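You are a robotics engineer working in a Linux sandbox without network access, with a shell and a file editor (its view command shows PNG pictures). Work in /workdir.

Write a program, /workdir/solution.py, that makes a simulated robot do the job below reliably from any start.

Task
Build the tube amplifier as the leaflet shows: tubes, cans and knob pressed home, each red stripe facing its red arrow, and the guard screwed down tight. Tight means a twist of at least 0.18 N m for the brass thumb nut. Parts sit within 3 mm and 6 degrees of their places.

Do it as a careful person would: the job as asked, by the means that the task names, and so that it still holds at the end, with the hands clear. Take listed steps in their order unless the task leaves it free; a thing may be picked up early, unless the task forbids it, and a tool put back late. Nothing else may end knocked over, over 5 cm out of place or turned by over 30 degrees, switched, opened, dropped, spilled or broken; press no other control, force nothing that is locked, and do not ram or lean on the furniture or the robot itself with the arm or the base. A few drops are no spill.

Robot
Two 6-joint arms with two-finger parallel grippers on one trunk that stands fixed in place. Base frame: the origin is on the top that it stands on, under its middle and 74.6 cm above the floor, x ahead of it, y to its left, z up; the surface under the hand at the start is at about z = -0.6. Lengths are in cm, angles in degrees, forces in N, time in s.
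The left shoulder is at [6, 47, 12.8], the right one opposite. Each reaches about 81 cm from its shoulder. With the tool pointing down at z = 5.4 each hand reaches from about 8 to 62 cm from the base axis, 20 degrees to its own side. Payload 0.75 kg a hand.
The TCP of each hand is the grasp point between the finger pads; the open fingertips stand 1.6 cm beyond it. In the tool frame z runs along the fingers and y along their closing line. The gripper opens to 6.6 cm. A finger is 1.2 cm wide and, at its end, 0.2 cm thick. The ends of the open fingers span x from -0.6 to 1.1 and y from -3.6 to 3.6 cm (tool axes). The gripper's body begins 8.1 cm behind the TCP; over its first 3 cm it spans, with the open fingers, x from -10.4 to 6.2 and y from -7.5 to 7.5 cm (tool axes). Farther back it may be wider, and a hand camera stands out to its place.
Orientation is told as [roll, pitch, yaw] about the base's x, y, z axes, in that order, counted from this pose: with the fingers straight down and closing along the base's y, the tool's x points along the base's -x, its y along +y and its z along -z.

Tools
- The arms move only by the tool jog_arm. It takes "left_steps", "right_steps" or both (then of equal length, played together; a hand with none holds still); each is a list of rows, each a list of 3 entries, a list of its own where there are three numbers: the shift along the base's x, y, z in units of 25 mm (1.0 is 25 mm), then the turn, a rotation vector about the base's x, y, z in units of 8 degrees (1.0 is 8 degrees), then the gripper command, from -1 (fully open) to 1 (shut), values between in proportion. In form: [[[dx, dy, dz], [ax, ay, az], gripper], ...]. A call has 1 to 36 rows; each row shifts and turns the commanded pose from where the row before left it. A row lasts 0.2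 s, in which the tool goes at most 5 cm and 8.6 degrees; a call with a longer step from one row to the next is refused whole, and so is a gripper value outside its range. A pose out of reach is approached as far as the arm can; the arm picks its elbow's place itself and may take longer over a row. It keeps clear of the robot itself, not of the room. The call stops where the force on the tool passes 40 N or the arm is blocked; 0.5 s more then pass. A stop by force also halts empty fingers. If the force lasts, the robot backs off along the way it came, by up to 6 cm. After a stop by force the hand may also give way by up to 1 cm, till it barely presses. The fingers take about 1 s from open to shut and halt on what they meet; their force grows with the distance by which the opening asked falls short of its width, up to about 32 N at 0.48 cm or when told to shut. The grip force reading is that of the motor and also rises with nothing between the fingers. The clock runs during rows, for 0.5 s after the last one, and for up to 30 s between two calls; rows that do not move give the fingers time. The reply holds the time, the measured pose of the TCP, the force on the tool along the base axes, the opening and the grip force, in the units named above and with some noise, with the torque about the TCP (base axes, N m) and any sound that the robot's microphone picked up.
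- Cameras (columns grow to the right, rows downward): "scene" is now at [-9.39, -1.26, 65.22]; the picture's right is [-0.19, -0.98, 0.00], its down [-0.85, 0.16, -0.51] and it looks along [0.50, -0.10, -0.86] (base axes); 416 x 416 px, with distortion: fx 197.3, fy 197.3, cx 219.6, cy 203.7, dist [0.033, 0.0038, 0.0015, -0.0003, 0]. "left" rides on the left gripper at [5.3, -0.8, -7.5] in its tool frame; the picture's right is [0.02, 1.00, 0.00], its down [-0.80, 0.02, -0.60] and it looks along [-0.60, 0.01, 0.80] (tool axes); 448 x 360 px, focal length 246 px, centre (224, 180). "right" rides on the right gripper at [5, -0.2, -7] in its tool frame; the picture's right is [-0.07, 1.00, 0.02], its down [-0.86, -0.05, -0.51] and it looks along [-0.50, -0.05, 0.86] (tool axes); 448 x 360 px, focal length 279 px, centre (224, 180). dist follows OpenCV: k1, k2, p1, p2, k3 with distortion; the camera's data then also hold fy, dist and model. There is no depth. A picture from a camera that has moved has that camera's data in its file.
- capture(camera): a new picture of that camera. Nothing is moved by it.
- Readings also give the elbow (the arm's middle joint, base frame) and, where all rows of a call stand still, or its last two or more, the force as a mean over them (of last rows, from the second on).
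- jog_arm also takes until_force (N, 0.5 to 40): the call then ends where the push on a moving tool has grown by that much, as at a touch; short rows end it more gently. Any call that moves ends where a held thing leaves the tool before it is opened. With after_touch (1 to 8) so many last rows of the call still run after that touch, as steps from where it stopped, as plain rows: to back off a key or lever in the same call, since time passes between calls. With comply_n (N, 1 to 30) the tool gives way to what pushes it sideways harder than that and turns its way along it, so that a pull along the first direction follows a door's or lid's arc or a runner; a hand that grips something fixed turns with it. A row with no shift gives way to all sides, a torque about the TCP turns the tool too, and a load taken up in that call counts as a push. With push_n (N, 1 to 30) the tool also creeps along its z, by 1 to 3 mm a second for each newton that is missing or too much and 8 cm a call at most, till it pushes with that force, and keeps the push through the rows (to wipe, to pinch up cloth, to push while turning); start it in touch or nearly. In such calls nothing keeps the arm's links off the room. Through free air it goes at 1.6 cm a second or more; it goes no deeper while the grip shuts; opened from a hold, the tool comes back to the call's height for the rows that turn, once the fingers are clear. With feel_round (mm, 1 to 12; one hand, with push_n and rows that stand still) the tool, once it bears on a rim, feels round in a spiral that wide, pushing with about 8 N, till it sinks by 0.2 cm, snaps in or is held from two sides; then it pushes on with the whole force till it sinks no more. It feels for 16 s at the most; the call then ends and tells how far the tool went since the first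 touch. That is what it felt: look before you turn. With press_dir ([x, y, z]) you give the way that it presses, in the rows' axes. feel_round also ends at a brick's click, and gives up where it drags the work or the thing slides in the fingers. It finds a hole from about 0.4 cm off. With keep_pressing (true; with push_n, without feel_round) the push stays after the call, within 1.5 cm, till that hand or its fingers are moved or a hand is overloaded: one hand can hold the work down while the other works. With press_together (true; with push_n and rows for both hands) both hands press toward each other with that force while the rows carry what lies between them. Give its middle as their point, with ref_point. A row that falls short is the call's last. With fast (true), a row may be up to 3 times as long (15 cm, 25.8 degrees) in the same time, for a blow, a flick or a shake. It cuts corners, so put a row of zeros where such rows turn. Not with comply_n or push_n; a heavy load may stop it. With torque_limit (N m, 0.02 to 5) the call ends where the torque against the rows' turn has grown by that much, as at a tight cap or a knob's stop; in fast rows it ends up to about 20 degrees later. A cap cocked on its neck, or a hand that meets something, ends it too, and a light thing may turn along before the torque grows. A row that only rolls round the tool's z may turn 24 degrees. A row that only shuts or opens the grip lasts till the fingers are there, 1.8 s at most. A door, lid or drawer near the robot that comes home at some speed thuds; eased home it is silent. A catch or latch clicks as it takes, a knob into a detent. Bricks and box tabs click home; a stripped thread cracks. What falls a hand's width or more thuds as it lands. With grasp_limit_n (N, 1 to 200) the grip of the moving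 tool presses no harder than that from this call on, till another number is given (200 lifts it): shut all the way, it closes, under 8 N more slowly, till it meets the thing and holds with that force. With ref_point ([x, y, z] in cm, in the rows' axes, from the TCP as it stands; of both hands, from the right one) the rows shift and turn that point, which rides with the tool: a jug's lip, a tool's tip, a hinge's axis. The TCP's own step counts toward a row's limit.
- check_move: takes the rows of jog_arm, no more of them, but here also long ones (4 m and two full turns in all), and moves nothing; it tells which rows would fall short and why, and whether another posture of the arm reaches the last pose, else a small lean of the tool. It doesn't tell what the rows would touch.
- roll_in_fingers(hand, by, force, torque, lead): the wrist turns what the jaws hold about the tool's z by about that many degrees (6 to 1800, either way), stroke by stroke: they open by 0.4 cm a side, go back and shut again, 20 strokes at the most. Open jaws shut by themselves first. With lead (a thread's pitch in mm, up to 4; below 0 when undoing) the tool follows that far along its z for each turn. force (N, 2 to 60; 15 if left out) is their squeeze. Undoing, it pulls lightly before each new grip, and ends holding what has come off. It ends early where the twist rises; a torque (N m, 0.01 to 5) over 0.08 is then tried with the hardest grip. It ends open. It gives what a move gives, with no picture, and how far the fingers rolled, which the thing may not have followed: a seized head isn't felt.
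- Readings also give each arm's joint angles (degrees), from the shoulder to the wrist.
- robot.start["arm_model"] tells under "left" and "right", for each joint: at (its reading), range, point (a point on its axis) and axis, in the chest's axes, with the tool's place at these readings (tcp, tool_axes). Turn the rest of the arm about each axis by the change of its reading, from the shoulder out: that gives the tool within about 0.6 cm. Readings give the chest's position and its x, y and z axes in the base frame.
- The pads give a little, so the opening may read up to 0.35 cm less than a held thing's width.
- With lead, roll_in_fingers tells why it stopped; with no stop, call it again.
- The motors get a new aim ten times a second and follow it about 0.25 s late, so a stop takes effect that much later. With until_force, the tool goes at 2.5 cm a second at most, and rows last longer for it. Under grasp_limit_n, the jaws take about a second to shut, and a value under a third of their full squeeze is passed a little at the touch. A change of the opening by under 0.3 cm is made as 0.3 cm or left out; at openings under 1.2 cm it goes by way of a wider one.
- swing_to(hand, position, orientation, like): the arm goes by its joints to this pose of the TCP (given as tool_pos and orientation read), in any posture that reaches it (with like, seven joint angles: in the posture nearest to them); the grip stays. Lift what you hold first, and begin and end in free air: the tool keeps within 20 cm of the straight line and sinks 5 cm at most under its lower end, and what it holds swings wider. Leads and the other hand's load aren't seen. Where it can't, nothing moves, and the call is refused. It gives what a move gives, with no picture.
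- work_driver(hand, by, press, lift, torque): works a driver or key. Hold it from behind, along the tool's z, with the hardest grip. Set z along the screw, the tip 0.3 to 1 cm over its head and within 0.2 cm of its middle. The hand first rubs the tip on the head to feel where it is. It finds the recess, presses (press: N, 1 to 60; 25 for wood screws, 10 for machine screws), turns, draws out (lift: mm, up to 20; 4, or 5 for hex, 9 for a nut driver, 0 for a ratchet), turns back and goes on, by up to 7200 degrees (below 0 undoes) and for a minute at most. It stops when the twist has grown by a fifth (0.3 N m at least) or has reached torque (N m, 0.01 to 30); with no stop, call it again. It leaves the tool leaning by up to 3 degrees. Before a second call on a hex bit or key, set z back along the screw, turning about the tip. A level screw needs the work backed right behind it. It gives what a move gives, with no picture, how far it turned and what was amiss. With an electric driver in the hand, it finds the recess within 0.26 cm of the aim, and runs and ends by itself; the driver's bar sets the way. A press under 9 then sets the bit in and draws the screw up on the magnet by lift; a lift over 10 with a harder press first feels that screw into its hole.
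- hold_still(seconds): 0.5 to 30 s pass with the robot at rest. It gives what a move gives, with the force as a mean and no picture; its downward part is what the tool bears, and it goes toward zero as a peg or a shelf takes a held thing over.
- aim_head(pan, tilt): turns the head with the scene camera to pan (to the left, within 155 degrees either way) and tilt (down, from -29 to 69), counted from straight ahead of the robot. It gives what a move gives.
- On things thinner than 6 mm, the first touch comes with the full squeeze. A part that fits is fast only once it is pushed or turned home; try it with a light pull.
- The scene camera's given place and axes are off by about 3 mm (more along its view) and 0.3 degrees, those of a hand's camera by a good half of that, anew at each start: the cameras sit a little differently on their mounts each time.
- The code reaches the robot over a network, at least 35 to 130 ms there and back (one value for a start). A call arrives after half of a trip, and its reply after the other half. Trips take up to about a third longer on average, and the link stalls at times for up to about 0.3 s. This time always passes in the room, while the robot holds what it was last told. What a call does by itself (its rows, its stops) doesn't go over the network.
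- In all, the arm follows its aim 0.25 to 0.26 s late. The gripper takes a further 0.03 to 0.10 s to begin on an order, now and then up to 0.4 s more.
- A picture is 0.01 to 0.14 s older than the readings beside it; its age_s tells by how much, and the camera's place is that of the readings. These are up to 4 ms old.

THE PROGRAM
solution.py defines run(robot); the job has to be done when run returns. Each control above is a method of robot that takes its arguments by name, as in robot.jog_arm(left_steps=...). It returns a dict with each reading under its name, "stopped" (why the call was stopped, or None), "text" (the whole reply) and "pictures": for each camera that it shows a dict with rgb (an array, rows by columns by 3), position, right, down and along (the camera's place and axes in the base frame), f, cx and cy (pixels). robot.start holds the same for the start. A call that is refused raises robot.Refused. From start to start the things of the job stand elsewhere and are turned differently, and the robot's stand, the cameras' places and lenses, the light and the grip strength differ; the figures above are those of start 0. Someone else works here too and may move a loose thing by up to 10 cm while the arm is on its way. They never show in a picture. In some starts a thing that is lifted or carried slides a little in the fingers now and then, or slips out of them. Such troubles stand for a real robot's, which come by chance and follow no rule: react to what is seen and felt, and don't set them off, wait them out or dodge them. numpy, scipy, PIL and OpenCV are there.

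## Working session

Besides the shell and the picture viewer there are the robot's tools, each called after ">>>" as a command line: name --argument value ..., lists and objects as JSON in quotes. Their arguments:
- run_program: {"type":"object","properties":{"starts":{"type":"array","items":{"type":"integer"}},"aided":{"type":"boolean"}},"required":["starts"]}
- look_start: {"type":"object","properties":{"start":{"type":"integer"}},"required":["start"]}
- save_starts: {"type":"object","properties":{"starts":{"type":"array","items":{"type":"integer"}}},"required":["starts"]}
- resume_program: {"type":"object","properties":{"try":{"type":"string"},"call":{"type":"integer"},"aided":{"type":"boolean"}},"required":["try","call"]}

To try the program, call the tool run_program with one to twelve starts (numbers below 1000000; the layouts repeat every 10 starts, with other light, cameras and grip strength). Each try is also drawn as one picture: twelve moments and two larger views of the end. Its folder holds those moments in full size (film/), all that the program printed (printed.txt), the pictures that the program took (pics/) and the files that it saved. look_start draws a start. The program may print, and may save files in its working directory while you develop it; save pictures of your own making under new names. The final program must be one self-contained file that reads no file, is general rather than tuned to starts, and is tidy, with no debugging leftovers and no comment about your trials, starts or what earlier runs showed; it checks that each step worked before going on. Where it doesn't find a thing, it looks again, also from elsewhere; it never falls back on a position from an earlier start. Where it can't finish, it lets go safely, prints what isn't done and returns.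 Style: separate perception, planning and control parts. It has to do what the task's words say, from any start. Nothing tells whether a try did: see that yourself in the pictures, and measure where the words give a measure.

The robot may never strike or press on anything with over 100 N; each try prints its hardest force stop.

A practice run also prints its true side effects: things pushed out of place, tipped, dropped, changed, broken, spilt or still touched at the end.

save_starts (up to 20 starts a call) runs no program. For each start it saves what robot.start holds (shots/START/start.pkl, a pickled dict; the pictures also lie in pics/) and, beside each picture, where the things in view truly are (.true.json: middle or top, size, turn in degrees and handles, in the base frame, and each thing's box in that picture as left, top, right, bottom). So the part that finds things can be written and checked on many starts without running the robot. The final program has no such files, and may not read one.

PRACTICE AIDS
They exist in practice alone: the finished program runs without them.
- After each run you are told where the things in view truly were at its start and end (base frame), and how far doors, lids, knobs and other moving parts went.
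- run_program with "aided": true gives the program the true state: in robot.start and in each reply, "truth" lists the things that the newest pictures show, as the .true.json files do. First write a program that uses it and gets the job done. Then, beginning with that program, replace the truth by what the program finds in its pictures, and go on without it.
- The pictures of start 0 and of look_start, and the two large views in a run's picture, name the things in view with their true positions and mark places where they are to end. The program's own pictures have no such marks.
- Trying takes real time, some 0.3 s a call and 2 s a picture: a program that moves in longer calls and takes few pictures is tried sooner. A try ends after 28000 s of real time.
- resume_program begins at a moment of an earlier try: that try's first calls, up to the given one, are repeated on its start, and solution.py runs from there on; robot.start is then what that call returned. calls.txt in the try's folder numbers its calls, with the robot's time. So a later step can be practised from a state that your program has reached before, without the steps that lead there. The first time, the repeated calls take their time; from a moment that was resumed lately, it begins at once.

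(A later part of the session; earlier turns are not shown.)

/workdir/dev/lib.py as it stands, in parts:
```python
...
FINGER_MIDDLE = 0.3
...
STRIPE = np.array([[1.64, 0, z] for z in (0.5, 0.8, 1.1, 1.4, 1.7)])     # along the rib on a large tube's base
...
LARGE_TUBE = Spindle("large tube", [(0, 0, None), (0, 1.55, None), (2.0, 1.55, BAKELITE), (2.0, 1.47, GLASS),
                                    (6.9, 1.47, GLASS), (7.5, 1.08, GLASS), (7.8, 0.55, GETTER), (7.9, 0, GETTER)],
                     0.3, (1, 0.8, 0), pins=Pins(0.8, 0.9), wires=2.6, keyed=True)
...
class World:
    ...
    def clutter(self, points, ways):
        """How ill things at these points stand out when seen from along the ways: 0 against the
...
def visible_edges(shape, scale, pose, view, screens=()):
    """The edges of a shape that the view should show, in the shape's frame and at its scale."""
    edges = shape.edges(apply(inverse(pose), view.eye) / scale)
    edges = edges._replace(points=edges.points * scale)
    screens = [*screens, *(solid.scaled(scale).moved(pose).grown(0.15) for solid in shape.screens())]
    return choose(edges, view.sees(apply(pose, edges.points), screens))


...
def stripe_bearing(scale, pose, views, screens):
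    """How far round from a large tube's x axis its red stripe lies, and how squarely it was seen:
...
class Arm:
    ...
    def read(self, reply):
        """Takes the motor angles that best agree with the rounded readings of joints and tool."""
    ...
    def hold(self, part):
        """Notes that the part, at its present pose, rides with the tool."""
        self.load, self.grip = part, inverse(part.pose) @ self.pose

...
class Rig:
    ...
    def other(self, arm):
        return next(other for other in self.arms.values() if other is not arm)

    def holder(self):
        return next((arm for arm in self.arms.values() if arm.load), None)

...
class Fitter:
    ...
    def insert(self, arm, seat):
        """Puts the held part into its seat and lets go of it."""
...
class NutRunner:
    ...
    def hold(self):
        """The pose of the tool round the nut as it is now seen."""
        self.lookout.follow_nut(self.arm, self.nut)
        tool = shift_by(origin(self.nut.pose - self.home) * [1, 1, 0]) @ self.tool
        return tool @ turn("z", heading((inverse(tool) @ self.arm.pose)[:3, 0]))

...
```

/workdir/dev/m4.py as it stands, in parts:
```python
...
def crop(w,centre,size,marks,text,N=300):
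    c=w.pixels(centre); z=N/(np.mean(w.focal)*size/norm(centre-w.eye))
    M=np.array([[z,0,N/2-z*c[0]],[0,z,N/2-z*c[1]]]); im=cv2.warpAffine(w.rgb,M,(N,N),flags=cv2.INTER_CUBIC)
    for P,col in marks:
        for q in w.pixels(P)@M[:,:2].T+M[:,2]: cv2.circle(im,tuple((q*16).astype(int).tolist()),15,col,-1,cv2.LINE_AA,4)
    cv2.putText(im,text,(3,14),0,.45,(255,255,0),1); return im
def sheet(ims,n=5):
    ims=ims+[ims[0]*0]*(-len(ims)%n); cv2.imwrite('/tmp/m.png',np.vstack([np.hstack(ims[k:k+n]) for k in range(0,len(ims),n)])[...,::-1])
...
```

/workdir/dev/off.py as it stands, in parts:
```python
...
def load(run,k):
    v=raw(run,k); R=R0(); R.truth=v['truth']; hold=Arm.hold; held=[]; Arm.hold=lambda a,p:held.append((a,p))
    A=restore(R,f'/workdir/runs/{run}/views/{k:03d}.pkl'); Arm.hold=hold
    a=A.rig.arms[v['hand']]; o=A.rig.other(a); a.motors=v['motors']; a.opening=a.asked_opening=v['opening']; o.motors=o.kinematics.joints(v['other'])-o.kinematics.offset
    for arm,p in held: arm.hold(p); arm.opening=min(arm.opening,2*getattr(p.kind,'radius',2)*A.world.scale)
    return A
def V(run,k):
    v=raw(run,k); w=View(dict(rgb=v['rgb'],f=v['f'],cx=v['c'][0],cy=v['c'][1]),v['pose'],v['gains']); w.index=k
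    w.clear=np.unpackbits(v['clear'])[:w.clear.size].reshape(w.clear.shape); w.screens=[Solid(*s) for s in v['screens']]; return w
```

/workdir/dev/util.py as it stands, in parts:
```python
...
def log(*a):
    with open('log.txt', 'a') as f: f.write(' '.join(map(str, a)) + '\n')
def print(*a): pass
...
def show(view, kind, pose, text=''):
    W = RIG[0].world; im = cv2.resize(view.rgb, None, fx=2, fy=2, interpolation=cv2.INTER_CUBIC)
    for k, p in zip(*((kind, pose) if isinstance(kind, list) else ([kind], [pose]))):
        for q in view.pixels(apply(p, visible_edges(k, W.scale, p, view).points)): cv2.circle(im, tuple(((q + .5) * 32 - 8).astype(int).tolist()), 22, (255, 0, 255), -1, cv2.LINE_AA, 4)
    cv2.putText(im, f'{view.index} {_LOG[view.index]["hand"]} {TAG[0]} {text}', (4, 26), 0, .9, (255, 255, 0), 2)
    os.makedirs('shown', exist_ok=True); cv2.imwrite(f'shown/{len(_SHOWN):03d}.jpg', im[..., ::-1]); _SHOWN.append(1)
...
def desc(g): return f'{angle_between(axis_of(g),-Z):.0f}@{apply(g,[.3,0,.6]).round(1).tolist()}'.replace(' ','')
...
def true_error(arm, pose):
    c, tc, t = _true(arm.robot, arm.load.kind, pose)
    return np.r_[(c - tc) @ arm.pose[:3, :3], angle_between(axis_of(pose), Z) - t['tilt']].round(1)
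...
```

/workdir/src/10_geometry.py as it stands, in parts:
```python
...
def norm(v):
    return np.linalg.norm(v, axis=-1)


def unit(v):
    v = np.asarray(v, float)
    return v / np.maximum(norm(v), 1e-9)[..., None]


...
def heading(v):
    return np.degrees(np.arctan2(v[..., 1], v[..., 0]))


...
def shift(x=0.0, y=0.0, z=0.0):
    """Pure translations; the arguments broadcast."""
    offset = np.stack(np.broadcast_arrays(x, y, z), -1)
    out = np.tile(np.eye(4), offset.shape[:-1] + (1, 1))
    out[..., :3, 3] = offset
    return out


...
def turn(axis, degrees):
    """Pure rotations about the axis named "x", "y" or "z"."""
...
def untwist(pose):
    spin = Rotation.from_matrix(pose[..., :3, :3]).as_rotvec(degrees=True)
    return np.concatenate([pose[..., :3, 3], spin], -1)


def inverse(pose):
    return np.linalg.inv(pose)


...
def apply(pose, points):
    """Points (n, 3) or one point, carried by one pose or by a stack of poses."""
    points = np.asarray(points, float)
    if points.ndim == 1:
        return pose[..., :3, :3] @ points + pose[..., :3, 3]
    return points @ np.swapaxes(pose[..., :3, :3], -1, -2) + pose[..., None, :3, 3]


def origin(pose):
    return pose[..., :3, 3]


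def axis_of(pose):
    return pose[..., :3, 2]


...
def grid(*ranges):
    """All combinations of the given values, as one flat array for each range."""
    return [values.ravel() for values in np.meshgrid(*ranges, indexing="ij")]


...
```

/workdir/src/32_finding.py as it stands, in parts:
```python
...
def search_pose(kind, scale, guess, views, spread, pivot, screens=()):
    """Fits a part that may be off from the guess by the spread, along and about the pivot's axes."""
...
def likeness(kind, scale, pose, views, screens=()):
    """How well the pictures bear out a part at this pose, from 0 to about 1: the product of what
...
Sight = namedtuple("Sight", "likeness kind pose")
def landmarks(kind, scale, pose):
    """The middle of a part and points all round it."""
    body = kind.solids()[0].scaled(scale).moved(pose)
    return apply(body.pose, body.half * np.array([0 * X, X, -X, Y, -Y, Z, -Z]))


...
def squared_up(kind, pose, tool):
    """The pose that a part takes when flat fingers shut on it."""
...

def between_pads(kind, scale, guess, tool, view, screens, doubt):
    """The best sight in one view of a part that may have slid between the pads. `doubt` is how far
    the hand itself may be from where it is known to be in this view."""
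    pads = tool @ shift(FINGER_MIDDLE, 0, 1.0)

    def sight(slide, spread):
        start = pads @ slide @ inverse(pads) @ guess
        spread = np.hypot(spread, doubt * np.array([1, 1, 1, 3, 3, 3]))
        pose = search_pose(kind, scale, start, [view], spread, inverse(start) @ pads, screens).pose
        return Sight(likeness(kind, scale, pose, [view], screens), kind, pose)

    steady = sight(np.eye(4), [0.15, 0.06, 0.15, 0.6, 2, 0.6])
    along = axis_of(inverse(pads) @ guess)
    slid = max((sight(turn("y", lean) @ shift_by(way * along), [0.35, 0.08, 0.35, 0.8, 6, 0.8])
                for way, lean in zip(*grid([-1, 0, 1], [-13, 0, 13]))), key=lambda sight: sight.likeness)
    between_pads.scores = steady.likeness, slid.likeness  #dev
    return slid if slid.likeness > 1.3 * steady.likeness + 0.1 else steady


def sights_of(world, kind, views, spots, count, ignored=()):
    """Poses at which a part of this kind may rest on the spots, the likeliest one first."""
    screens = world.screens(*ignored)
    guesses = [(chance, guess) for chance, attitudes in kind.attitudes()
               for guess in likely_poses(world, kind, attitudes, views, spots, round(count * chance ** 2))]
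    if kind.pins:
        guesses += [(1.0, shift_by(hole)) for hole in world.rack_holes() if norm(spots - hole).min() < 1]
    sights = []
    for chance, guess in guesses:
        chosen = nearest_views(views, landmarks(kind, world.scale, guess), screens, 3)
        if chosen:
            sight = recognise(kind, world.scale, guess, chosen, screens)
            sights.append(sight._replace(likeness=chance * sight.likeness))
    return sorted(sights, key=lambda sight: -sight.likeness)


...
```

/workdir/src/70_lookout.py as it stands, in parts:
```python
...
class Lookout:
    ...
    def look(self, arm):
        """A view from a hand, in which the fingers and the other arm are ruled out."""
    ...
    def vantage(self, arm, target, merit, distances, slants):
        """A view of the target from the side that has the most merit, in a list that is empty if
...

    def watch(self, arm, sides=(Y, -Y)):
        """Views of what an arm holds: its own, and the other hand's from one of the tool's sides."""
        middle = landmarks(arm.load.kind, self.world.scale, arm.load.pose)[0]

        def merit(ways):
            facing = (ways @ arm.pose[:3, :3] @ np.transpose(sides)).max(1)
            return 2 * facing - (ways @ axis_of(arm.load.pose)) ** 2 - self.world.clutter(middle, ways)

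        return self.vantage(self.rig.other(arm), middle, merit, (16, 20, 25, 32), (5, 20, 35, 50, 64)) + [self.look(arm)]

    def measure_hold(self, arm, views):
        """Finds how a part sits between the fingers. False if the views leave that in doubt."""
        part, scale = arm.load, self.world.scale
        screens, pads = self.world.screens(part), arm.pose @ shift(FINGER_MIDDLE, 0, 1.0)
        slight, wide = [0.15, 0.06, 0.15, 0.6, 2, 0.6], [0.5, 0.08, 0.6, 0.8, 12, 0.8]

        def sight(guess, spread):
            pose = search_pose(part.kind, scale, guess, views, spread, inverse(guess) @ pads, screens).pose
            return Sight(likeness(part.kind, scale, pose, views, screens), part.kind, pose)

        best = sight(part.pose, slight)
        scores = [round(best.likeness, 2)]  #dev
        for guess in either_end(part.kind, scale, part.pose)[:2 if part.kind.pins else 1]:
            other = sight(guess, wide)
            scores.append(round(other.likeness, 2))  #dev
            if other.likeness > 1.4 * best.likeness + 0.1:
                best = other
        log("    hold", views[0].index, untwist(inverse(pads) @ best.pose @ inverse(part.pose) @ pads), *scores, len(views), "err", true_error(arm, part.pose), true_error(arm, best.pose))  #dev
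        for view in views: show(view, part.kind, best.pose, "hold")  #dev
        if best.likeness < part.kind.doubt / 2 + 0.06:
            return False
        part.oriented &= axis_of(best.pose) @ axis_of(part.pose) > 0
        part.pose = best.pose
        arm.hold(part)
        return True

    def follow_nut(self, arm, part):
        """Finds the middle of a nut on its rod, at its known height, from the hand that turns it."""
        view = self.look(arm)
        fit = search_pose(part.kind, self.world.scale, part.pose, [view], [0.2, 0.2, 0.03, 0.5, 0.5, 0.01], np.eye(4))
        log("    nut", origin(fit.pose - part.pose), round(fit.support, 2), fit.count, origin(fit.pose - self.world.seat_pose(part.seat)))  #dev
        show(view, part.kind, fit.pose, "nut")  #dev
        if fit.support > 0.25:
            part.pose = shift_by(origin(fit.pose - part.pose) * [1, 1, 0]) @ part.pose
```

```bash
cd /workdir && cat dev/util.py dev/e13.py dev/m4.py dev/m6.py dev/off.py; cat build.sh
```

```text
import pickle, time, os, traceback
np.set_printoptions(precision=2, suppress=True, linewidth=200)
_LOG = []
def log(*a):
    with open('log.txt', 'a') as f: f.write(' '.join(map(str, a)) + '\n')
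def print(*a): pass
class Spy:
    """records the replies of the robot"""
    def __init__(s, robot):
        s._r = robot; s.start = robot.start; s.Refused = robot.Refused; s.truth = {}; s.n = 0; s.clock = 0; s.ch = next((t for t in robot.start.get('truth') or [] if t['name'] == 'amplifier chassis'), dict(centre=[0, 0, 0], foot_top_z=[0, 0], yaw=0))
        s._note(robot.start)
    def _note(s, r):
        if r.get('truth'): s.truth = r['truth']
        s.clock = r.get('clock', s.clock)
    def __getattr__(s, name):
        def call(**kw):
            r = getattr(s._r, name)(**kw); s.n += 1; s._note(r)
            known = ('stops so far', 'clock', 'left_', 'right_', 'chest', 'head pan', 'taken', 'heard: snap', 'left joints allow', 'right joints allow', 'every row')
            extra = [l for l in r['text'].split('\n') if not l.startswith(known)]
            if extra and name != 'check_move': log('   #', s.n, name, s.clock, ' | '.join(extra)[:260])
            if name == 'check_move' and 'short' in r['text']: log('   #', s.n, 'check', len(list(kw.values())[0]), r['text'][:330].replace('\n', '|'))
            if s.clock > CAP[0]: raise RuntimeError('time cap')
            return r
        return call
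CAP = [4200]
def true_things(robot, name): return [t for t in robot.truth if t['name'] == name]
def keep(view, tag, **kw):
    os.makedirs('views', exist_ok=True)
    pickle.dump(dict(rgb=view.rgb, pose=view.pose, f=view.focal, c=view.centre + .5, clear=np.packbits(view.clear), tag=tag, **kw), open(f'views/{len(_LOG):03d}.pkl', 'wb'))
    _LOG.append(dict(hand=kw['hand'])); return len(_LOG) - 1
TAG = ['']; RIG = []; _SHOWN = []
_look = Lookout.look
def _spy_look(self, arm):
    v = _look(self, arm); o = self.rig.other(arm); RIG[:] = [self.rig]; W = self.world
    v.index = keep(v, TAG[0], hand=arm.hand, foot=arm.kinematics.foot, offset=arm.kinematics.offset, motors=arm.motors, tool=arm.pose, other=o.pose, gains=arm.colour_gains, opening=arm.opening, clock=arm.robot.clock, call=arm.robot.n, truth=arm.robot.truth,
                   chassis=W.chassis, board=W.board, scale=W.scale, parts=[(p.kind.name, p.pose, bool(p.seat), p is arm.load, p is o.load) for p in W.parts], screens=[(s.pose, s.half, s.round) for s in v.screens]); return v
Lookout.look = _spy_look
def show(view, kind, pose, text=''):
    W = RIG[0].world; im = cv2.resize(view.rgb, None, fx=2, fy=2, interpolation=cv2.INTER_CUBIC)
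    for k, p in zip(*((kind, pose) if isinstance(kind, list) else ([kind], [pose]))):
        for q in view.pixels(apply(p, visible_edges(k, W.scale, p, view).points)): cv2.circle(im, tuple(((q + .5) * 32 - 8).astype(int).tolist()), 22, (255, 0, 255), -1, cv2.LINE_AA, 4)
    cv2.putText(im, f'{view.index} {_LOG[view.index]["hand"]} {TAG[0]} {text}', (4, 26), 0, .9, (255, 255, 0), 2)
    os.makedirs('shown', exist_ok=True); cv2.imwrite(f'shown/{len(_SHOWN):03d}.jpg', im[..., ::-1]); _SHOWN.append(1)
def rel(arm, goal):
    d = untwist(inverse(goal) @ arm.load.pose); R = goal[:3,:3]
    return np.r_[R @ d[:3], R @ d[3:]]
def desc(g): return f'{angle_between(axis_of(g),-Z):.0f}@{apply(g,[.3,0,.6]).round(1).tolist()}'.replace(' ','')
NAMES={'can':'capacitor can','large tube':'large vacuum tube','small tube':'small vacuum tube','knob':'volume knob','pillar':'guard pillar','thumb nut':'brass thumb nut','guard':'tube guard'}
def _true(robot, kind, pose):
    W = RIG[0].world; ch = true_things(robot, 'amplifier chassis')
    if ch: robot.ch = ch[0]
    off = origin(W.chassis) - [*robot.ch['centre'][:2], robot.ch['foot_top_z'][0] + W.scale * CHASSIS.HEIGHT]
    c = apply(pose, W.scale * Z * (.25 if kind is GUARD else (kind.length + kind.bottom) / 2))
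    t = min(true_things(robot, NAMES[kind.name]), key=lambda t: norm(t['centre'] + off - c), default=None)
    return (c, t['centre'] + off, t) if t else (c, c * np.nan, dict(tilt=np.nan, yaw=np.nan))
def true_chassis(robot):
    W = RIG[0].world; ch = true_things(robot, 'amplifier chassis')
    if ch: robot.ch = ch[0]
    return f"C{robot.ch['centre'][:2]} {robot.ch['yaw']} W{origin(W.chassis).round(1)} {heading(W.chassis[:3, 0]):.1f}"
def true_error(arm, pose):
    c, tc, t = _true(arm.robot, arm.load.kind, pose)
    return np.r_[(c - tc) @ arm.pose[:3, :3], angle_between(axis_of(pose), Z) - t['tilt']].round(1)
def true_state(robot, part):
    W = RIG[0].world; c, tc, t = _true(robot, part.kind, part.pose)
    home = min((_true(robot, part.kind, W.seat_pose(s))[0] for s in SEATS if s.kind is part.kind), key=lambda h: norm(h - c))
    return '' if np.isnan(tc[0]) else f"T{(tc - home).round(1)} t{t['tilt']} y{wrap(t['yaw'] - robot.ch['yaw']):.0f}"
def joint_state(arm):
    tau = arm.kinematics.jacobian(arm.motors).T @ np.r_[np.array(arm.reply[arm.hand + '_force']) / 100, arm.torque]
    if arm.strain is None: return ''
    return f"{(arm.aim(arm.course, arm.sense) + arm.strain - arm.aim(arm.q, 0))[[1, 2, 4]].round(1)} {(-tau / arm.STIFFNESS)[[1, 2, 4]].round(1)}"
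def guarded(f):
    def run(robot):
        try: f(Spy(robot))
        except Exception: log(traceback.format_exc()); print(traceback.format_exc()[-200:])
        import resource; log('rss', resource.getrusage(0).ru_maxrss // 1000, 'cpu', round(time.process_time()))
    return run
def restore(robot, path):
    """the assembly as it stood when a saved view was taken"""
    v = pickle.load(open(path, 'rb')); K = {k.name: k for k in (CAN, LARGE_TUBE, SMALL_TUBE, KNOB, PILLAR, NUT, GUARD)}
    first = pickle.load(open(os.path.dirname(path) + '/../model.pkl' if os.path.exists(os.path.dirname(path) + '/../model.pkl') else '/workdir/shots/0/start.pkl', 'rb'))
    robot.start = dict(robot.start, arm_model=first['arm_model'], pictures={})
    if 'left_opening' not in robot.start: robot.start.update({k: x for k, x in robot.hold_still(seconds=.5).items() if k != 'pictures'})
    robot.ch = next((t for t in v['truth'] if t['name'] == 'amplifier chassis'), robot.ch)
    A = Assembly(robot); W = A.world = A.rig.world = A.lookout.world = World(v['scale'], v['chassis'], v['board']); RIG[:] = [A.rig]
    k = int(path[-7:-4])
    for arm in A.rig.arms.values():
        u = next(u for u in (pickle.load(open(path[:-7] + f'{j:03d}.pkl', 'rb')) for j in range(k, -1, -1)) if u['hand'] == arm.hand)
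        arm.kinematics.offset = wrap(arm.kinematics.joints(u['tool']) - u['motors']); arm.mount = inverse(u['tool']) @ u['pose']; arm.colour_gains = u['gains']
        if 'foot' in u: arm.kinematics.foot, arm.kinematics.offset = u['foot'], u['offset']
    for name, pose, seated, mine, others in v['parts']:
        p = Part(K[name], pose); W.parts.append(p)
        if seated: p.seat, p.home = min((s for s in SEATS if s.kind is p.kind), key=lambda s: norm(origin(W.seat_pose(s) - pose))), True
        arm = A.rig.arms[v['hand']]
        for a in [arm] * mine + [A.rig.other(arm)] * others: a.hold(p); a.asked_opening = 0.0
    A.lookout.calibration = Calibration(A.rig.arms, W)
    A.handler = Handler(A.rig, A.lookout, Planner(list(A.rig.arms.values()), W)); A.fitter = Fitter(A.handler)
    return A
_run = run
@guarded
def run(robot):
    _run(robot); W = RIG[0].world
    log('END', robot.n, robot.clock, [s.name for s in SEATS if not (W.occupant(s) and W.occupant(s).home)])
exec(open('/workdir/dev/off.py').read())
import re,glob
K={x.name:x for x in (CAN,LARGE_TUBE,SMALL_TUBE,PILLAR,KNOB,NUT,GUARD)}
def cases(pattern='027_*'):
    for run in sorted(glob.glob('/workdir/runs/'+pattern)):
        r=os.path.basename(run)
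        for l in open(run+'/log.txt'):
            m=re.match(r'\s+hold (\d+) .*\] ([\d. ]+) 2 err \[(.*?)\]',l)
            if not m: continue
            err=np.array(m[3].split(),float)
            if not abs(err[3])<20: continue
            k=int(m[1]); v=raw(r,k+1); name,pose=[(p[0],p[1]) for p in v['parts'] if p[3]][0]
            yield r,k,v,K[name],pose
def crop(w,centre,size,marks,text,N=300):
    c=w.pixels(centre); z=N/(np.mean(w.focal)*size/norm(centre-w.eye))
    M=np.array([[z,0,N/2-z*c[0]],[0,z,N/2-z*c[1]]]); im=cv2.warpAffine(w.rgb,M,(N,N),flags=cv2.INTER_CUBIC)
    for P,col in marks:
        for q in w.pixels(P)@M[:,:2].T+M[:,2]: cv2.circle(im,tuple((q*16).astype(int).tolist()),15,col,-1,cv2.LINE_AA,4)
    cv2.putText(im,text,(3,14),0,.45,(255,255,0),1); return im
def sheet(ims,n=5):
    ims=ims+[ims[0]*0]*(-len(ims)%n); cv2.imwrite('/tmp/m.png',np.vstack([np.hstack(ims[k:k+n]) for k in range(0,len(ims),n)])[...,::-1])
if sys.argv[0].endswith('m4.py'):
    ims=[];S=[]
    for i,(r,k,v,kind,pose) in enumerate(cases()):
        w=V(r,k); w.screens=[]; w.clear[:]=255 if w.clear.max()>1 else 1
        u=raw(r,k)
        for s in (-1,1): w.blank(apply(u['tool'],finger_corners(u['opening'],s)),5)
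        F=Fingers(v['opening']); tool=v['tool']; body=[s.scaled(v['scale']).moved(pose).grown(-.15) for s in kind.solids()[:1]]
        fit=search_pose(F,1,tool,[w],[.3,.3,.03,.3,.3,.7],inverse(tool)@frame(origin(tool),origin(tool)-w.eye,w.pose[:3,0]),body)
        S.append([*((origin(fit.pose-tool))@tool[:3,:3]),fit.support,fit.count])
        if i%11==0: ims.append(crop(w,origin(tool),11,[(apply(fit.pose,visible_edges(F,1,fit.pose,w,body).points),(0,255,255))],f'{r[-2:]}:{k} {fit.support:.2f}'))
    print(len(S),np.percentile(S,[5,25,50,75,95],axis=0)); sheet(ims[:15])
exec(open('/workdir/dev/m4.py').read())
out=[]
for r,k,v,kind,pose in cases():
    w,o=V(r,k),V(r,k+1); sc,tool=v['scale'],v['tool']; pads=tool@shift(.3,0,1)
    W=World(sc,v['chassis'],v['board'],[Part(K[p[0]],p[1]) for p in v['parts'] if not p[3]]); scr=W.screens()
    a=between_pads(kind,sc,pose,tool,w,scr,.25); s1=between_pads.scores
    g=squared_up(kind,a.pose,tool)
    b=search_pose(kind,sc,g,[o],[.25,.06,.2,.6,1.2,.6],inverse(g)@pads,scr).pose; Lb=likeness(kind,sc,b,[o],scr)
    out.append((r,k,kind.name,pose,a.pose,b,np.r_[s1,a.likeness,Lb,untwist(inverse(pads)@a.pose@inverse(pose)@pads)[[0,1,2,4]],origin(b-g)@tool[:3,:3]]))
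pickle.dump(out,open('/tmp/holds.pkl','wb'))
for name in list(K)[:4]:
    a=np.array([o[6] for o in out if o[2]==name]); print(name,len(a),'steady slid Lw Lown dx dy dz pitch | own dx dy dz'); print(np.percentile(a,[5,25,50,95],axis=0).round(2))
"""offline: A = load(run, view index) -> Assembly with the arms where they were; V(run, k) -> View"""
import sys,os,pickle
os.makedirs('/tmp/mock',exist_ok=True); os.chdir('/tmp/mock')
exec(open('/workdir/dev/lib.py').read()); exec(open('/workdir/dev/util.py').read())
del print
def log(*a): print(*a)
def show(*a): pass
class R0:
    class Refused(Exception): pass
    def __init__(s): s.start=pickle.load(open('/workdir/shots/0/start.pkl','rb')); s.p=s.start['pictures']; s.ch=None; s.truth=[]; s.n=s.clock=0
    def capture(s,camera): return dict(pictures=s.p)
def raw(run,k): return pickle.load(open(f'/workdir/runs/{run}/views/{k:03d}.pkl','rb'))
def load(run,k):
    v=raw(run,k); R=R0(); R.truth=v['truth']; hold=Arm.hold; held=[]; Arm.hold=lambda a,p:held.append((a,p))
    A=restore(R,f'/workdir/runs/{run}/views/{k:03d}.pkl'); Arm.hold=hold
    a=A.rig.arms[v['hand']]; o=A.rig.other(a); a.motors=v['motors']; a.opening=a.asked_opening=v['opening']; o.motors=o.kinematics.joints(v['other'])-o.kinematics.offset
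    for arm,p in held: arm.hold(p); arm.opening=min(arm.opening,2*getattr(p.kind,'radius',2)*A.world.scale)
    return A
def V(run,k):
    v=raw(run,k); w=View(dict(rgb=v['rgb'],f=v['f'],cx=v['c'][0],cy=v['c'][1]),v['pose'],v['gains']); w.index=k
    w.clear=np.unpackbits(v['clear'])[:w.clear.size].reshape(w.clear.shape); w.screens=[Solid(*s) for s in v['screens']]; return w
#!/bin/sh
# no arguments: the clean program; otherwise the debug lines stay and the given files are appended
cd /workdir
python3 - "$@" <<'PY'
import sys, glob
src=[open(f).read().strip('\n') for f in sorted(glob.glob('src/*.py'))]
text='\n\n\n'.join(src+[open(f).read().strip('\n') for f in sys.argv[1:]])+'\n'
if len(sys.argv)==1: text=''.join(l for l in text.splitlines(True) if not l.rstrip().endswith('#dev'))
open('solution.py','w').write(text)
open('dev/lib.py','w').write('\n\n\n'.join(src)+'\n')
compile(text,'solution.py','exec')
PY
```

```bash
cd /workdir && python3 - <<'E'
import sys
sys.path.insert(0,'/workdir/dev'); from ed import *
cut('src/70_lookout.py','    def watch(self','    def follow_nut','''    def watch(self, arm, sides=(Y, -Y)):
        """Views of what an arm holds: the other hand's from one of the tool's sides, unless that shows
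        it end on, and last its own."""
        middle, axis = landmarks(arm.load.kind, self.world.scale, arm.load.pose)[0], axis_of(arm.load.pose)

        def merit(ways):
            facing = (ways @ arm.pose[:3, :3] @ np.transpose(sides)).max(1)
            return 3 * facing - 1.5 * (ways @ axis) ** 2 - self.world.clutter(middle, ways)

        views = self.vantage(self.rig.other(arm), middle, merit, (16, 20, 25, 32), (5, 20, 35, 50, 64))
        return [view for view in views if abs(unit(view.eye - middle) @ axis) < 0.8] + [self.look(arm)]

    def measure_hold(self, arm, views):
        """Finds how a part sits between the fingers; False if the views leave that in doubt. The other
        hand's view tells how far it has slid, and is then brought into line with the hand's own."""
        part, scale, first, own = arm.load, self.world.scale, views[0], views[-1]
        screens, least = self.world.screens(part), part.kind.doubt / 2 + 0.06
        sight = between_pads(part.kind, scale, part.pose, arm.pose, first, screens, 0.0 if first is own else 0.25)
        scores = [*between_pads.scores]  #dev
        if first is not own:
            guess = squared_up(part.kind, sight.pose, arm.pose)
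            close = held_sight(part.kind, scale, guess, arm.pose, own, screens, [0.25, 0.06, 0.2, 0.6, 1.2, 0.6])
            scores.append(close.likeness)  #dev
            pose = close.pose if close.likeness > least else guess
            first.pose = pose @ inverse(sight.pose) @ first.pose
            sight = sight._replace(pose=pose)
        pads = arm.pose @ shift(FINGER_MIDDLE, 0, 1.0)  #dev
        log("    hold", views[0].index, untwist(inverse(pads) @ sight.pose @ inverse(part.pose) @ pads), *np.round(scores, 2), len(views), "err", true_error(arm, part.pose), true_error(arm, sight.pose))  #dev
        for view in views: show(view, part.kind, sight.pose, "hold")  #dev
        if sight.likeness > least:
            part.pose = sight.pose
            arm.hold(part)
        return sight.likeness > least

''')
cut('src/32_finding.py','def between_pads','def sights_of','''def held_sight(kind, scale, guess, tool, view, screens, spread):
    """The sight of a held part that may be off from the guess by the spread, along and about the pads' axes."""
    pads = tool @ shift(FINGER_MIDDLE, 0, 1.0)
    pose = search_pose(kind, scale, guess, [view], spread, inverse(guess) @ pads, screens).pose
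    return Sight(likeness(kind, scale, pose, [view], screens), kind, pose)


def between_pads(kind, scale, guess, tool, view, screens, doubt):
    """The best sight of a part that may have slid between the pads. `doubt` is how far the hand itself
    may be from where it is known to be in this view."""
    pads = tool @ shift(FINGER_MIDDLE, 0, 1.0)
    slight, wide = np.hypot([[0.15, 0.06, 0.15, 0.6, 2, 0.6], [0.35, 0.08, 0.35, 0.8, 6, 0.8]], doubt * np.repeat([1, 3], 3))
    steady = held_sight(kind, scale, guess, tool, view, screens, slight)
    ways, leans = grid([-1, 0, 1] if kind.slender else [0], [-13, 0, 13])
    slid = max((held_sight(kind, scale, start, tool, view, screens, wide)
                for start in pads @ turn("y", leans) @ inverse(pads) @ guess @ shift(z=ways)),
               key=lambda sight: sight.likeness)
    between_pads.scores = steady.likeness, slid.likeness  #dev
    return slid if slid.likeness > 1.3 * steady.likeness + 0.1 else steady


''')
E
./build.sh dev/util.py dev/e13.py
grep -n "class \|doubt\|slender\|squat\|SOCKET_SEAT" src/24_kit.py | head -40
for s in 30 31 38 39; do echo == $s; awk '/^== large tube V2/,/^== small tube V1/' runs/027_start$s/log.txt | grep -E "^==|hold|stripe|pushed|released" | cut -c1-150; done
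```

```text
33:class Chassis:
38:    SOCKET_TOP, SOCKET_SEAT = 0.93, 0.85
89:class Board:
124:class Spindle:
128:    there (None for a mirror). `plainness` is how well a clear picture of it scores, and `doubt` the
135:        self.plainness, self.doubt, self.rests = plainness, 0.13 if wires else 0.3, rests
140:        self.squat = self.length < 2 * self.radius
141:        self.slender = not self.squat
213:class Guard:
216:    name, plainness, doubt = "guard", 0.7, 0.4
217:    pins = wires = keyed = squat = slender = None
== 30
== large tube V2 290 519.8 24
    stripe 0.04 []
    stripe 0.01 []
    hold 59 [-0.12 -0.   -0.1  -0.    0.8   0.2 ] 0.37 0.38 0.08 2 err [ 0.1  0.   0.1 -1.2] [-0.1  0.   0.1 -0.5]
    hold 62 [ 0.02  0.    0.02  0.17 -0.78  0.  ] 0.32 0.38 0.19 2 err [-0.   0.1 -0.1  0.7] [-0.   0.1 -0.1  0.5]
    stripe 0.02 []
    stripe 0.0 []
    hold 64 [ 0.   -0.   -0.02 -0.16 -3.95 -0.01] 0.35 0.3 0.35 2 err [ 0.2 -0.  -0.1  2.8] [ 0.1 -0.  -0.2  0. ]
    stripe 0.56 [[56.3  1. ]]
    stripe 0.14 [[56.3  1. ]]
  pushed [-0.16 -0.05  0.15] T[-0.  0. -0.] t0 y-1
  released T[-0.  0. -0.] t0 y-1
== large tube V3 384 699.0 35
    stripe 0.55 [[-107.1    0.6]]
    stripe 0.54 [[-108.3    0.7]]
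    hold 71 [ 0.18 -0.04 -0.46 -0.04  3.71  0.29] 0.0 0.11 0.0 2 err [ 0.1  0.1  0.2 -3.4] [ 0.3  0.  -0.  -0. ]
    hold 74 [ 0.11 -0.02 -0.12  0.44  0.06  0.  ] 0.47 0.54 0.52 2 err [-0.2  0.1  0.1 -2.9] [-0.1  0.   0.  -2.4]
    stripe 0.58 [[-1.3  0.8]]
    stripe 0.0 [[-1.3  0.8]]
  pushed [-0.09 -0.08  0.05] T[-0. -0. -0.] t0 y4
  released T[-0. -0. -0.] t0 y4
== small tube V1 469 862.3 44
== 31
== large tube V2 367 663.9 32
    stripe 0.01 []
    stripe 0.41 [[81.   0.5]]
    hold 70 [-0.08  0.02 -0.08  0.02 -0.08 -0.32] 0.41 0.41 0.05 2 err [ 0.1  0.1 -0.  -0.3] [ 0.1  0.1 -0.1 -0. ]
    hold 73 [-0.2  -0.03  0.1  -0.03  0.19 -0.28] 0.93 0.92 0.18 2 err [ 0.2 -0.   0.  -1.2] [ 0.  -0.1  0.1 -1.4]
    hold 76 [ 0.02  0.03 -0.09 -0.41  0.4   0.  ] 0.34 0.34 0.2 2 err [-0.1 -0.1 -0.1 -0.4] [-0.1 -0.  -0.1  0.2]
    stripe 0.3 [[-5.6  0.9]]
    stripe 0.29 [[0.5 0.1]]
  pushed [ 0.02 -0.01  0.15] T[ 0.1  0.  -0. ] t0 y1
  released T[ 0.1  0.  -0. ] t0 y1
== large tube V3 465 842.0 44
    stripe 0.39 [[117.3   0.4]]
    stripe 0.49 [[116.8   0.7]]
    hold 83 [-0.06  0.01 -0.07  0.01 -0.18  0.17] 0.57 0.62 0.0 2 err [-0.1 -0.   0.1  0.8] [-0.2 -0.   0.1  0.8]
    hold 86 [-0.1   0.01 -0.04  0.01  1.71  0.2 ] 0.08 0.09 0.0 2 err [ 0.2 -0.1  0.  -1.1] [ 0.  -0.  -0.1 -2.8]
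    hold 89 [ 0.03 -0.02  0.13  0.1  -1.34 -0.01] 0.23 0.26 0.12 2 err [ 0.2  0.1 -0.3 -0.3] [ 0.2  0.  -0.2  0.3]
    stripe 0.02 []
    stripe 0.0 []
    hold 91 [ 0.01 -0.01 -0.02 -0.15 -1.03 -0.01] 0.46 0.45 0.19 2 err [ 0.1 -0.1 -0.2 -0. ] [ 0.  -0.1 -0.2 -0.1]
    stripe 0.49 [[2.9 1. ]]
    stripe 0.0 [[2.9 1. ]]
  pushed [-0.13  0.05  0.15] T[ 0. -0. -0.] t0 y0
  released T[ 0. -0. -0.] t0 y0
== small tube V1 565 1018.8 58
== 38
== large tube V2 284 490.5 21
    stripe 0.46 [[131.9   0.5]]
    stripe 0.29 [[133.4   0.3]]
    hold 57 [ 0.1   0.   -0.2   0.   -0.75 -0.07] 0.42 0.44 0.03 2 err [-0.1 -0.  -0.   0.1] [ 0.1 -0.  -0.2 -0.6]
    hold 60 [ 0.14  0.02 -0.   -0.16 -0.04  0.09] 0.4 0.5 0.1 2 err [-0.   0.2  0.1  0.5] [0.1 0.2 0.1 0.6]
    stripe 0.02 []
    stripe 0.02 []
    hold 62 [ 0.04  0.01 -0.08  0.08 -0.9  -0.04] 0.33 0.43 0.12 2 err [ 0.1 -0.2  0.1 -0.9] [ 0.1 -0.2  0.  -0. ]
    stripe 0.55 [[-1.5  1. ]]
    stripe 0.09 [[-1.5  1. ]]
  pushed [-0.32 -0.07  0.03] T[ 0.  0. -0.] t0 y-2
  released T[ 0.  0. -0.] t0 y-2
== large tube V3 373 640.3 32
    stripe 0.14 []
    stripe 0.08 []
    hold 69 [ 0.14  0.01 -0.04  0.01 -1.76 -0.1 ] 0.26 0.31 0.0 2 err [-0.2 -0.  -0.1 -1.6] [-0.  -0.  -0.2 -0.5]
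    hold 72 [ 0.06  0.04 -0.04  0.03  0.44 -0.14] 0.13 0.1 0.0 2 err [-0.1  0.1 -0.1  0.6] [-0.1  0.1 -0.1  1.1]
    hold 75 [-0.1   0.   -0.12 -0.09  0.2   0.  ] 0.19 0.22 0.16 2 err [ 0.1  0.  -0.2  0.5] [ 0.   0.  -0.3  0.4]
    stripe 0.58 [[79.6  1. ]]
    stripe 0.0 [[79.6  1. ]]
  pushed [-0.04  0.06  0.26] T[-0.   0.1 -0. ] t0 y-1
  released T[-0.   0.1 -0. ] t0 y-1
== small tube V1 466 805.5 44
== 39
== large tube V2 308 546.6 24
    stripe 0.09 []
    stripe 0.08 []
    hold 59 [ 0.4  -0.   -0.49  0.    5.08 -0.11] 0.0 0.11 0.0 2 err [0.  0.1 0.1 1.8] [ 0.5  0.1 -0.2  6.8]
    hold 62 [   0.5    -0.1     1.58  -43.94 -171.24    7.81] 0.13 0.19 0.37 2 err [0.2 0.2 0.1 1.5] [-0.2  0.2 -2.  87. ]
    stripe 0.0 []
    stripe 0.04 []
    hold 64 [-0.    0.03 -0.07 -0.09 -0.05  0.02] 0.21 0.24 0.24 2 err [-0.3 -0.1 -2.1 96.8] [-0.3 -0.1 -2.2 96.9]
    stripe 0.0 []
    stripe 0.01 []
    hold 66 [ 0.04 -0.02  0.04  0.11 -0.83 -0.03] 0.27 0.41 0.47 2 err [-0.3  0.  -2.2 81.1] [-0.3  0.  -2.2 81.9]
    stripe 0.0 []
    stripe 0.04 []
    hold 68 [ 0.09 -0.03  0.08  0.06 -2.39 -0.02] 0.35 0.27 0.25 2 err [-0.5 -0.1 -2.1 96.2] [-0.4 -0.1 -2.1 95.1]
    stripe 0.0 []
    stripe 0.02 []
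    hold 70 [   0.48   -0.09    1.6   -44.58 -172.9     6.65] 0.32 0.31 0.6 2 err [-0.1 -0.1 -2.2 94.3] [ 0.1 -0.1 -0.2 -0.4]
    stripe 0.04 []
    stripe 0.14 []
    hold 72 [ 0.17 -0.01  0.06  0.01 -1.89  0.  ] 0.16 0.19 0.24 2 err [-0.2 -0.1 -0.1 -0.2] [-0.1 -0.1 -0.   0.3]
    stripe 0.56 [[100.7   1. ]]
    stripe 0.1 [[100.7   1. ]]
    hold 74 [-0.02  0.02  0.05  0.    0.28  0.03] 0.22 0.32 0.18 2 err [-0.2  0.  -0.  -0.5] [-0.2  0.1  0.  -0.5]
    hold 77 [ 0.02 -0.05 -0.09  0.31  2.34  0.75] 0.48 0.37 0.03 2 err [ 0.   0.3 -0.3  0.6] [ 0.   0.2 -0.2  2.6]
    hold 80 [ 0.17 -0.03  0.09 -0.01 -1.56 -0.01] 0.07 0.33 0.0 2 err [0.  0.2 0.1 1.6] [0.1 0.2 0.1 2. ]
    stripe 0.51 [[5.7 1. ]]
    stripe 0.03 [[5.7 1. ]]
  pushed [-0.12  0.12  0.59] T[-0.  -0.   0.1] t0 y-3
  released T[-0.  -0.   0.1] t0 y-3
== large tube V3 463 834.6 51
    stripe 0.56 [[121.    0.8]]
    stripe 0.52 [[122.2   0.8]]
    stripe 0.52 [[-8.3  0.6]]
    stripe 0.53 [[2.2 0.9]]
    hold 90 [-0.02  0.01 -0.13 -0.01  1.05 -0.11] 0.0 0.0 0.0 2 err [ 0.2 -0.2  0.3 -6.4] [ 0.2 -0.2  0.2 -5.4]
    hold 93 [ 0.19  0.05 -0.13 -0.47  2.05  0.01] 0.3 0.34 0.23 2 err [-0.4 -0.   0.3  1.3] [-0.2  0.1  0.2  0.4]
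    stripe 0.52 [[9.9 0.8]]
    stripe 0.04 [[9.9 0.8]]
  pushed [-0.05 -0.    0.03] T[0.  0.1 0.1] t0 y-8
  released T[0.  0.1 0.1] t0 y-8
== small tube V1 574 1022.0 63
```

```bash
cd /workdir && cat > dev/m8.py <<'E'
exec(open('/workdir/dev/m4.py').read())
def log(*a): pass
true_error=lambda *a:0
ims=[]
for s,k,old,y in [(30,64,56.3,-1),(30,74,-1.3,4),(31,76,-5.6,1),(31,91,2.9,0),(38,62,-1.5,-2),(38,75,79.6,-1),(39,80,5.7,-3),(39,93,9.9,-8)]:
    r=f'027_start{s}'; A=load(r,k+1); arm=A.rig.holder(); views=[V(r,k),V(r,k+1)]; p0=arm.load.pose
    t=time.time(); ok=A.lookout.measure_hold(arm,views); t=time.time()-t
    b,sq=stripe_bearing(A.world.scale,arm.load.pose,views,A.world.screens(arm.load))
    P=arm.load.pose@turn('z',b); new=heading((inverse(p0)@P)[:3,0])
    print(s,k,ok,'old err',-y,'new err',round(new-old-y,1),round(sq,2),round(t,1),round(norm(views[0].eye-origin(P)),1), desc(arm.grip))
    ims.append(crop(views[0],origin(P),9,[(apply(P,visible_edges(LARGE_TUBE,A.world.scale,P,views[0]).points),(255,0,255)),(apply(P,A.world.scale*STRIPE),(0,255,255))],f'{s}:{k}'))
sheet(ims,4)
E
python3 dev/m8.py; grep -h -A1 "^    dip" runs/027_*/log.txt | grep -B1 pushed | grep -v "^--" | paste - - | grep -v snap | sed 's/.* \([^ ]* [^ ]*\)  *i .*pushed/\1 pushed/' | head -50
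```

```text
30 64 True old err 1 new err 1.6 0.97 0.5 21.5 3@[0.2,0.0,5.8]
30 74 True old err -4 new err -0.2 0.78 0.5 20.8 2@[-0.0,0.1,5.8]
31 76 True old err -1 new err -0.6 0.87 0.5 20.3 0@[-0.0,0.0,5.8]
31 91 True old err 0 new err -0.7 0.99 0.5 21.2 1@[0.0,-0.4,6.5]
38 62 True old err 2 new err 0.3 1.0 0.5 20.9 26@[0.2,0.0,5.9]
38 75 True old err 1 new err -1.1 0.99 0.5 20.9 3@[-0.1,0.0,5.2]
39 80 True old err 3 new err -1.4 1.0 0.5 20.2 10@[0.0,0.0,5.6]
39 93 True old err 8 new err 0.9 0.83 0.6 19.6 5@[-0.1,-0.2,5.3]
13:34/5  pushed [-0.05 -0.05  0.43] T[0.  0.1 0.4] t0 y15
23:14/3  pushed [-0.09 -0.06 -0.05] T[-0.  0.  0.] t0 y-12
3:100/0  pushed [-0.1  -0.09 -0.01] T[-0.  -0.1  0.1] t0 y-2
4:84/0  pushed [-0.04 -0.01  0.33] T[-0.  -0.   0.3] t0 y160
3:1/0  pushed [ 0.02  0.09 -0.07] T[0.  0.1 0. ] t1 y0
16:19/3  pushed [ 0.14 -0.19  0.44] T[ 0.2 -0.2  0.4] t4 y-107
14:19/7  pushed [ 0.07 -0.11  0.44] T[ 0.1 -0.1  0.4] t2 y33
4:130/0  pushed [-0.1  -0.01 -0.05] T[ 0.  0. -0.] t0 y12
3:66/0  pushed [-0.04  0.08  0.28] T[-0.   0.1  0.3] t0 y-71
3:5/0  pushed [-0.05 -0.02 -0.04] T[-0.  0. -0.] t0 y0
14:24/8  pushed [ 0.01 -0.02  0.53] T[-0.1 -0.1  0.5] t0 y121
4:86/19  pushed [-0.15  0.53 -1.04] T[-0.2  0.2  0.2] t4 y-16
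14:16/5  pushed [0.05 0.04 0.39] T[0.2 0.1 0.3] t1 y55
22:6/14  pushed [ 0.06 -0.4  -0.17] T[-0.3 -0.2  0.8] t3 y-8
13:34/1  pushed [ 0.03 -0.03  0.31] T[-0.1 -0.   0.3] t0 y-89
14:9/11  pushed [-0.21 -0.11  0.52] T[-0.1 -0.1  0.4] t2 y-175
4:121/0  pushed [-0.01  0.04 -0.15] T[ 0.1 -0.  -0.1] t0 y-30
4:79/0  pushed [ 0.03 -0.01  0.11] T[-0.2  0.   0. ] t179 y5
5:26/0  pushed [ 0.1  -0.13  0.37] T[ 0.1 -0.  -0.1] t180 y0
4:127/0  pushed [-0.04 -0.03 -0.05] T[-0.1 -0.   0. ] t0 y9
4:86/0  pushed [-0.06 -0.   -0.05] T[ 0.1 -0.   0. ] t0 y-152
3:2/0  pushed [ 0.05  0.09 -0.06] T[ 0.1 -0.  -0. ] t1 y-180
```

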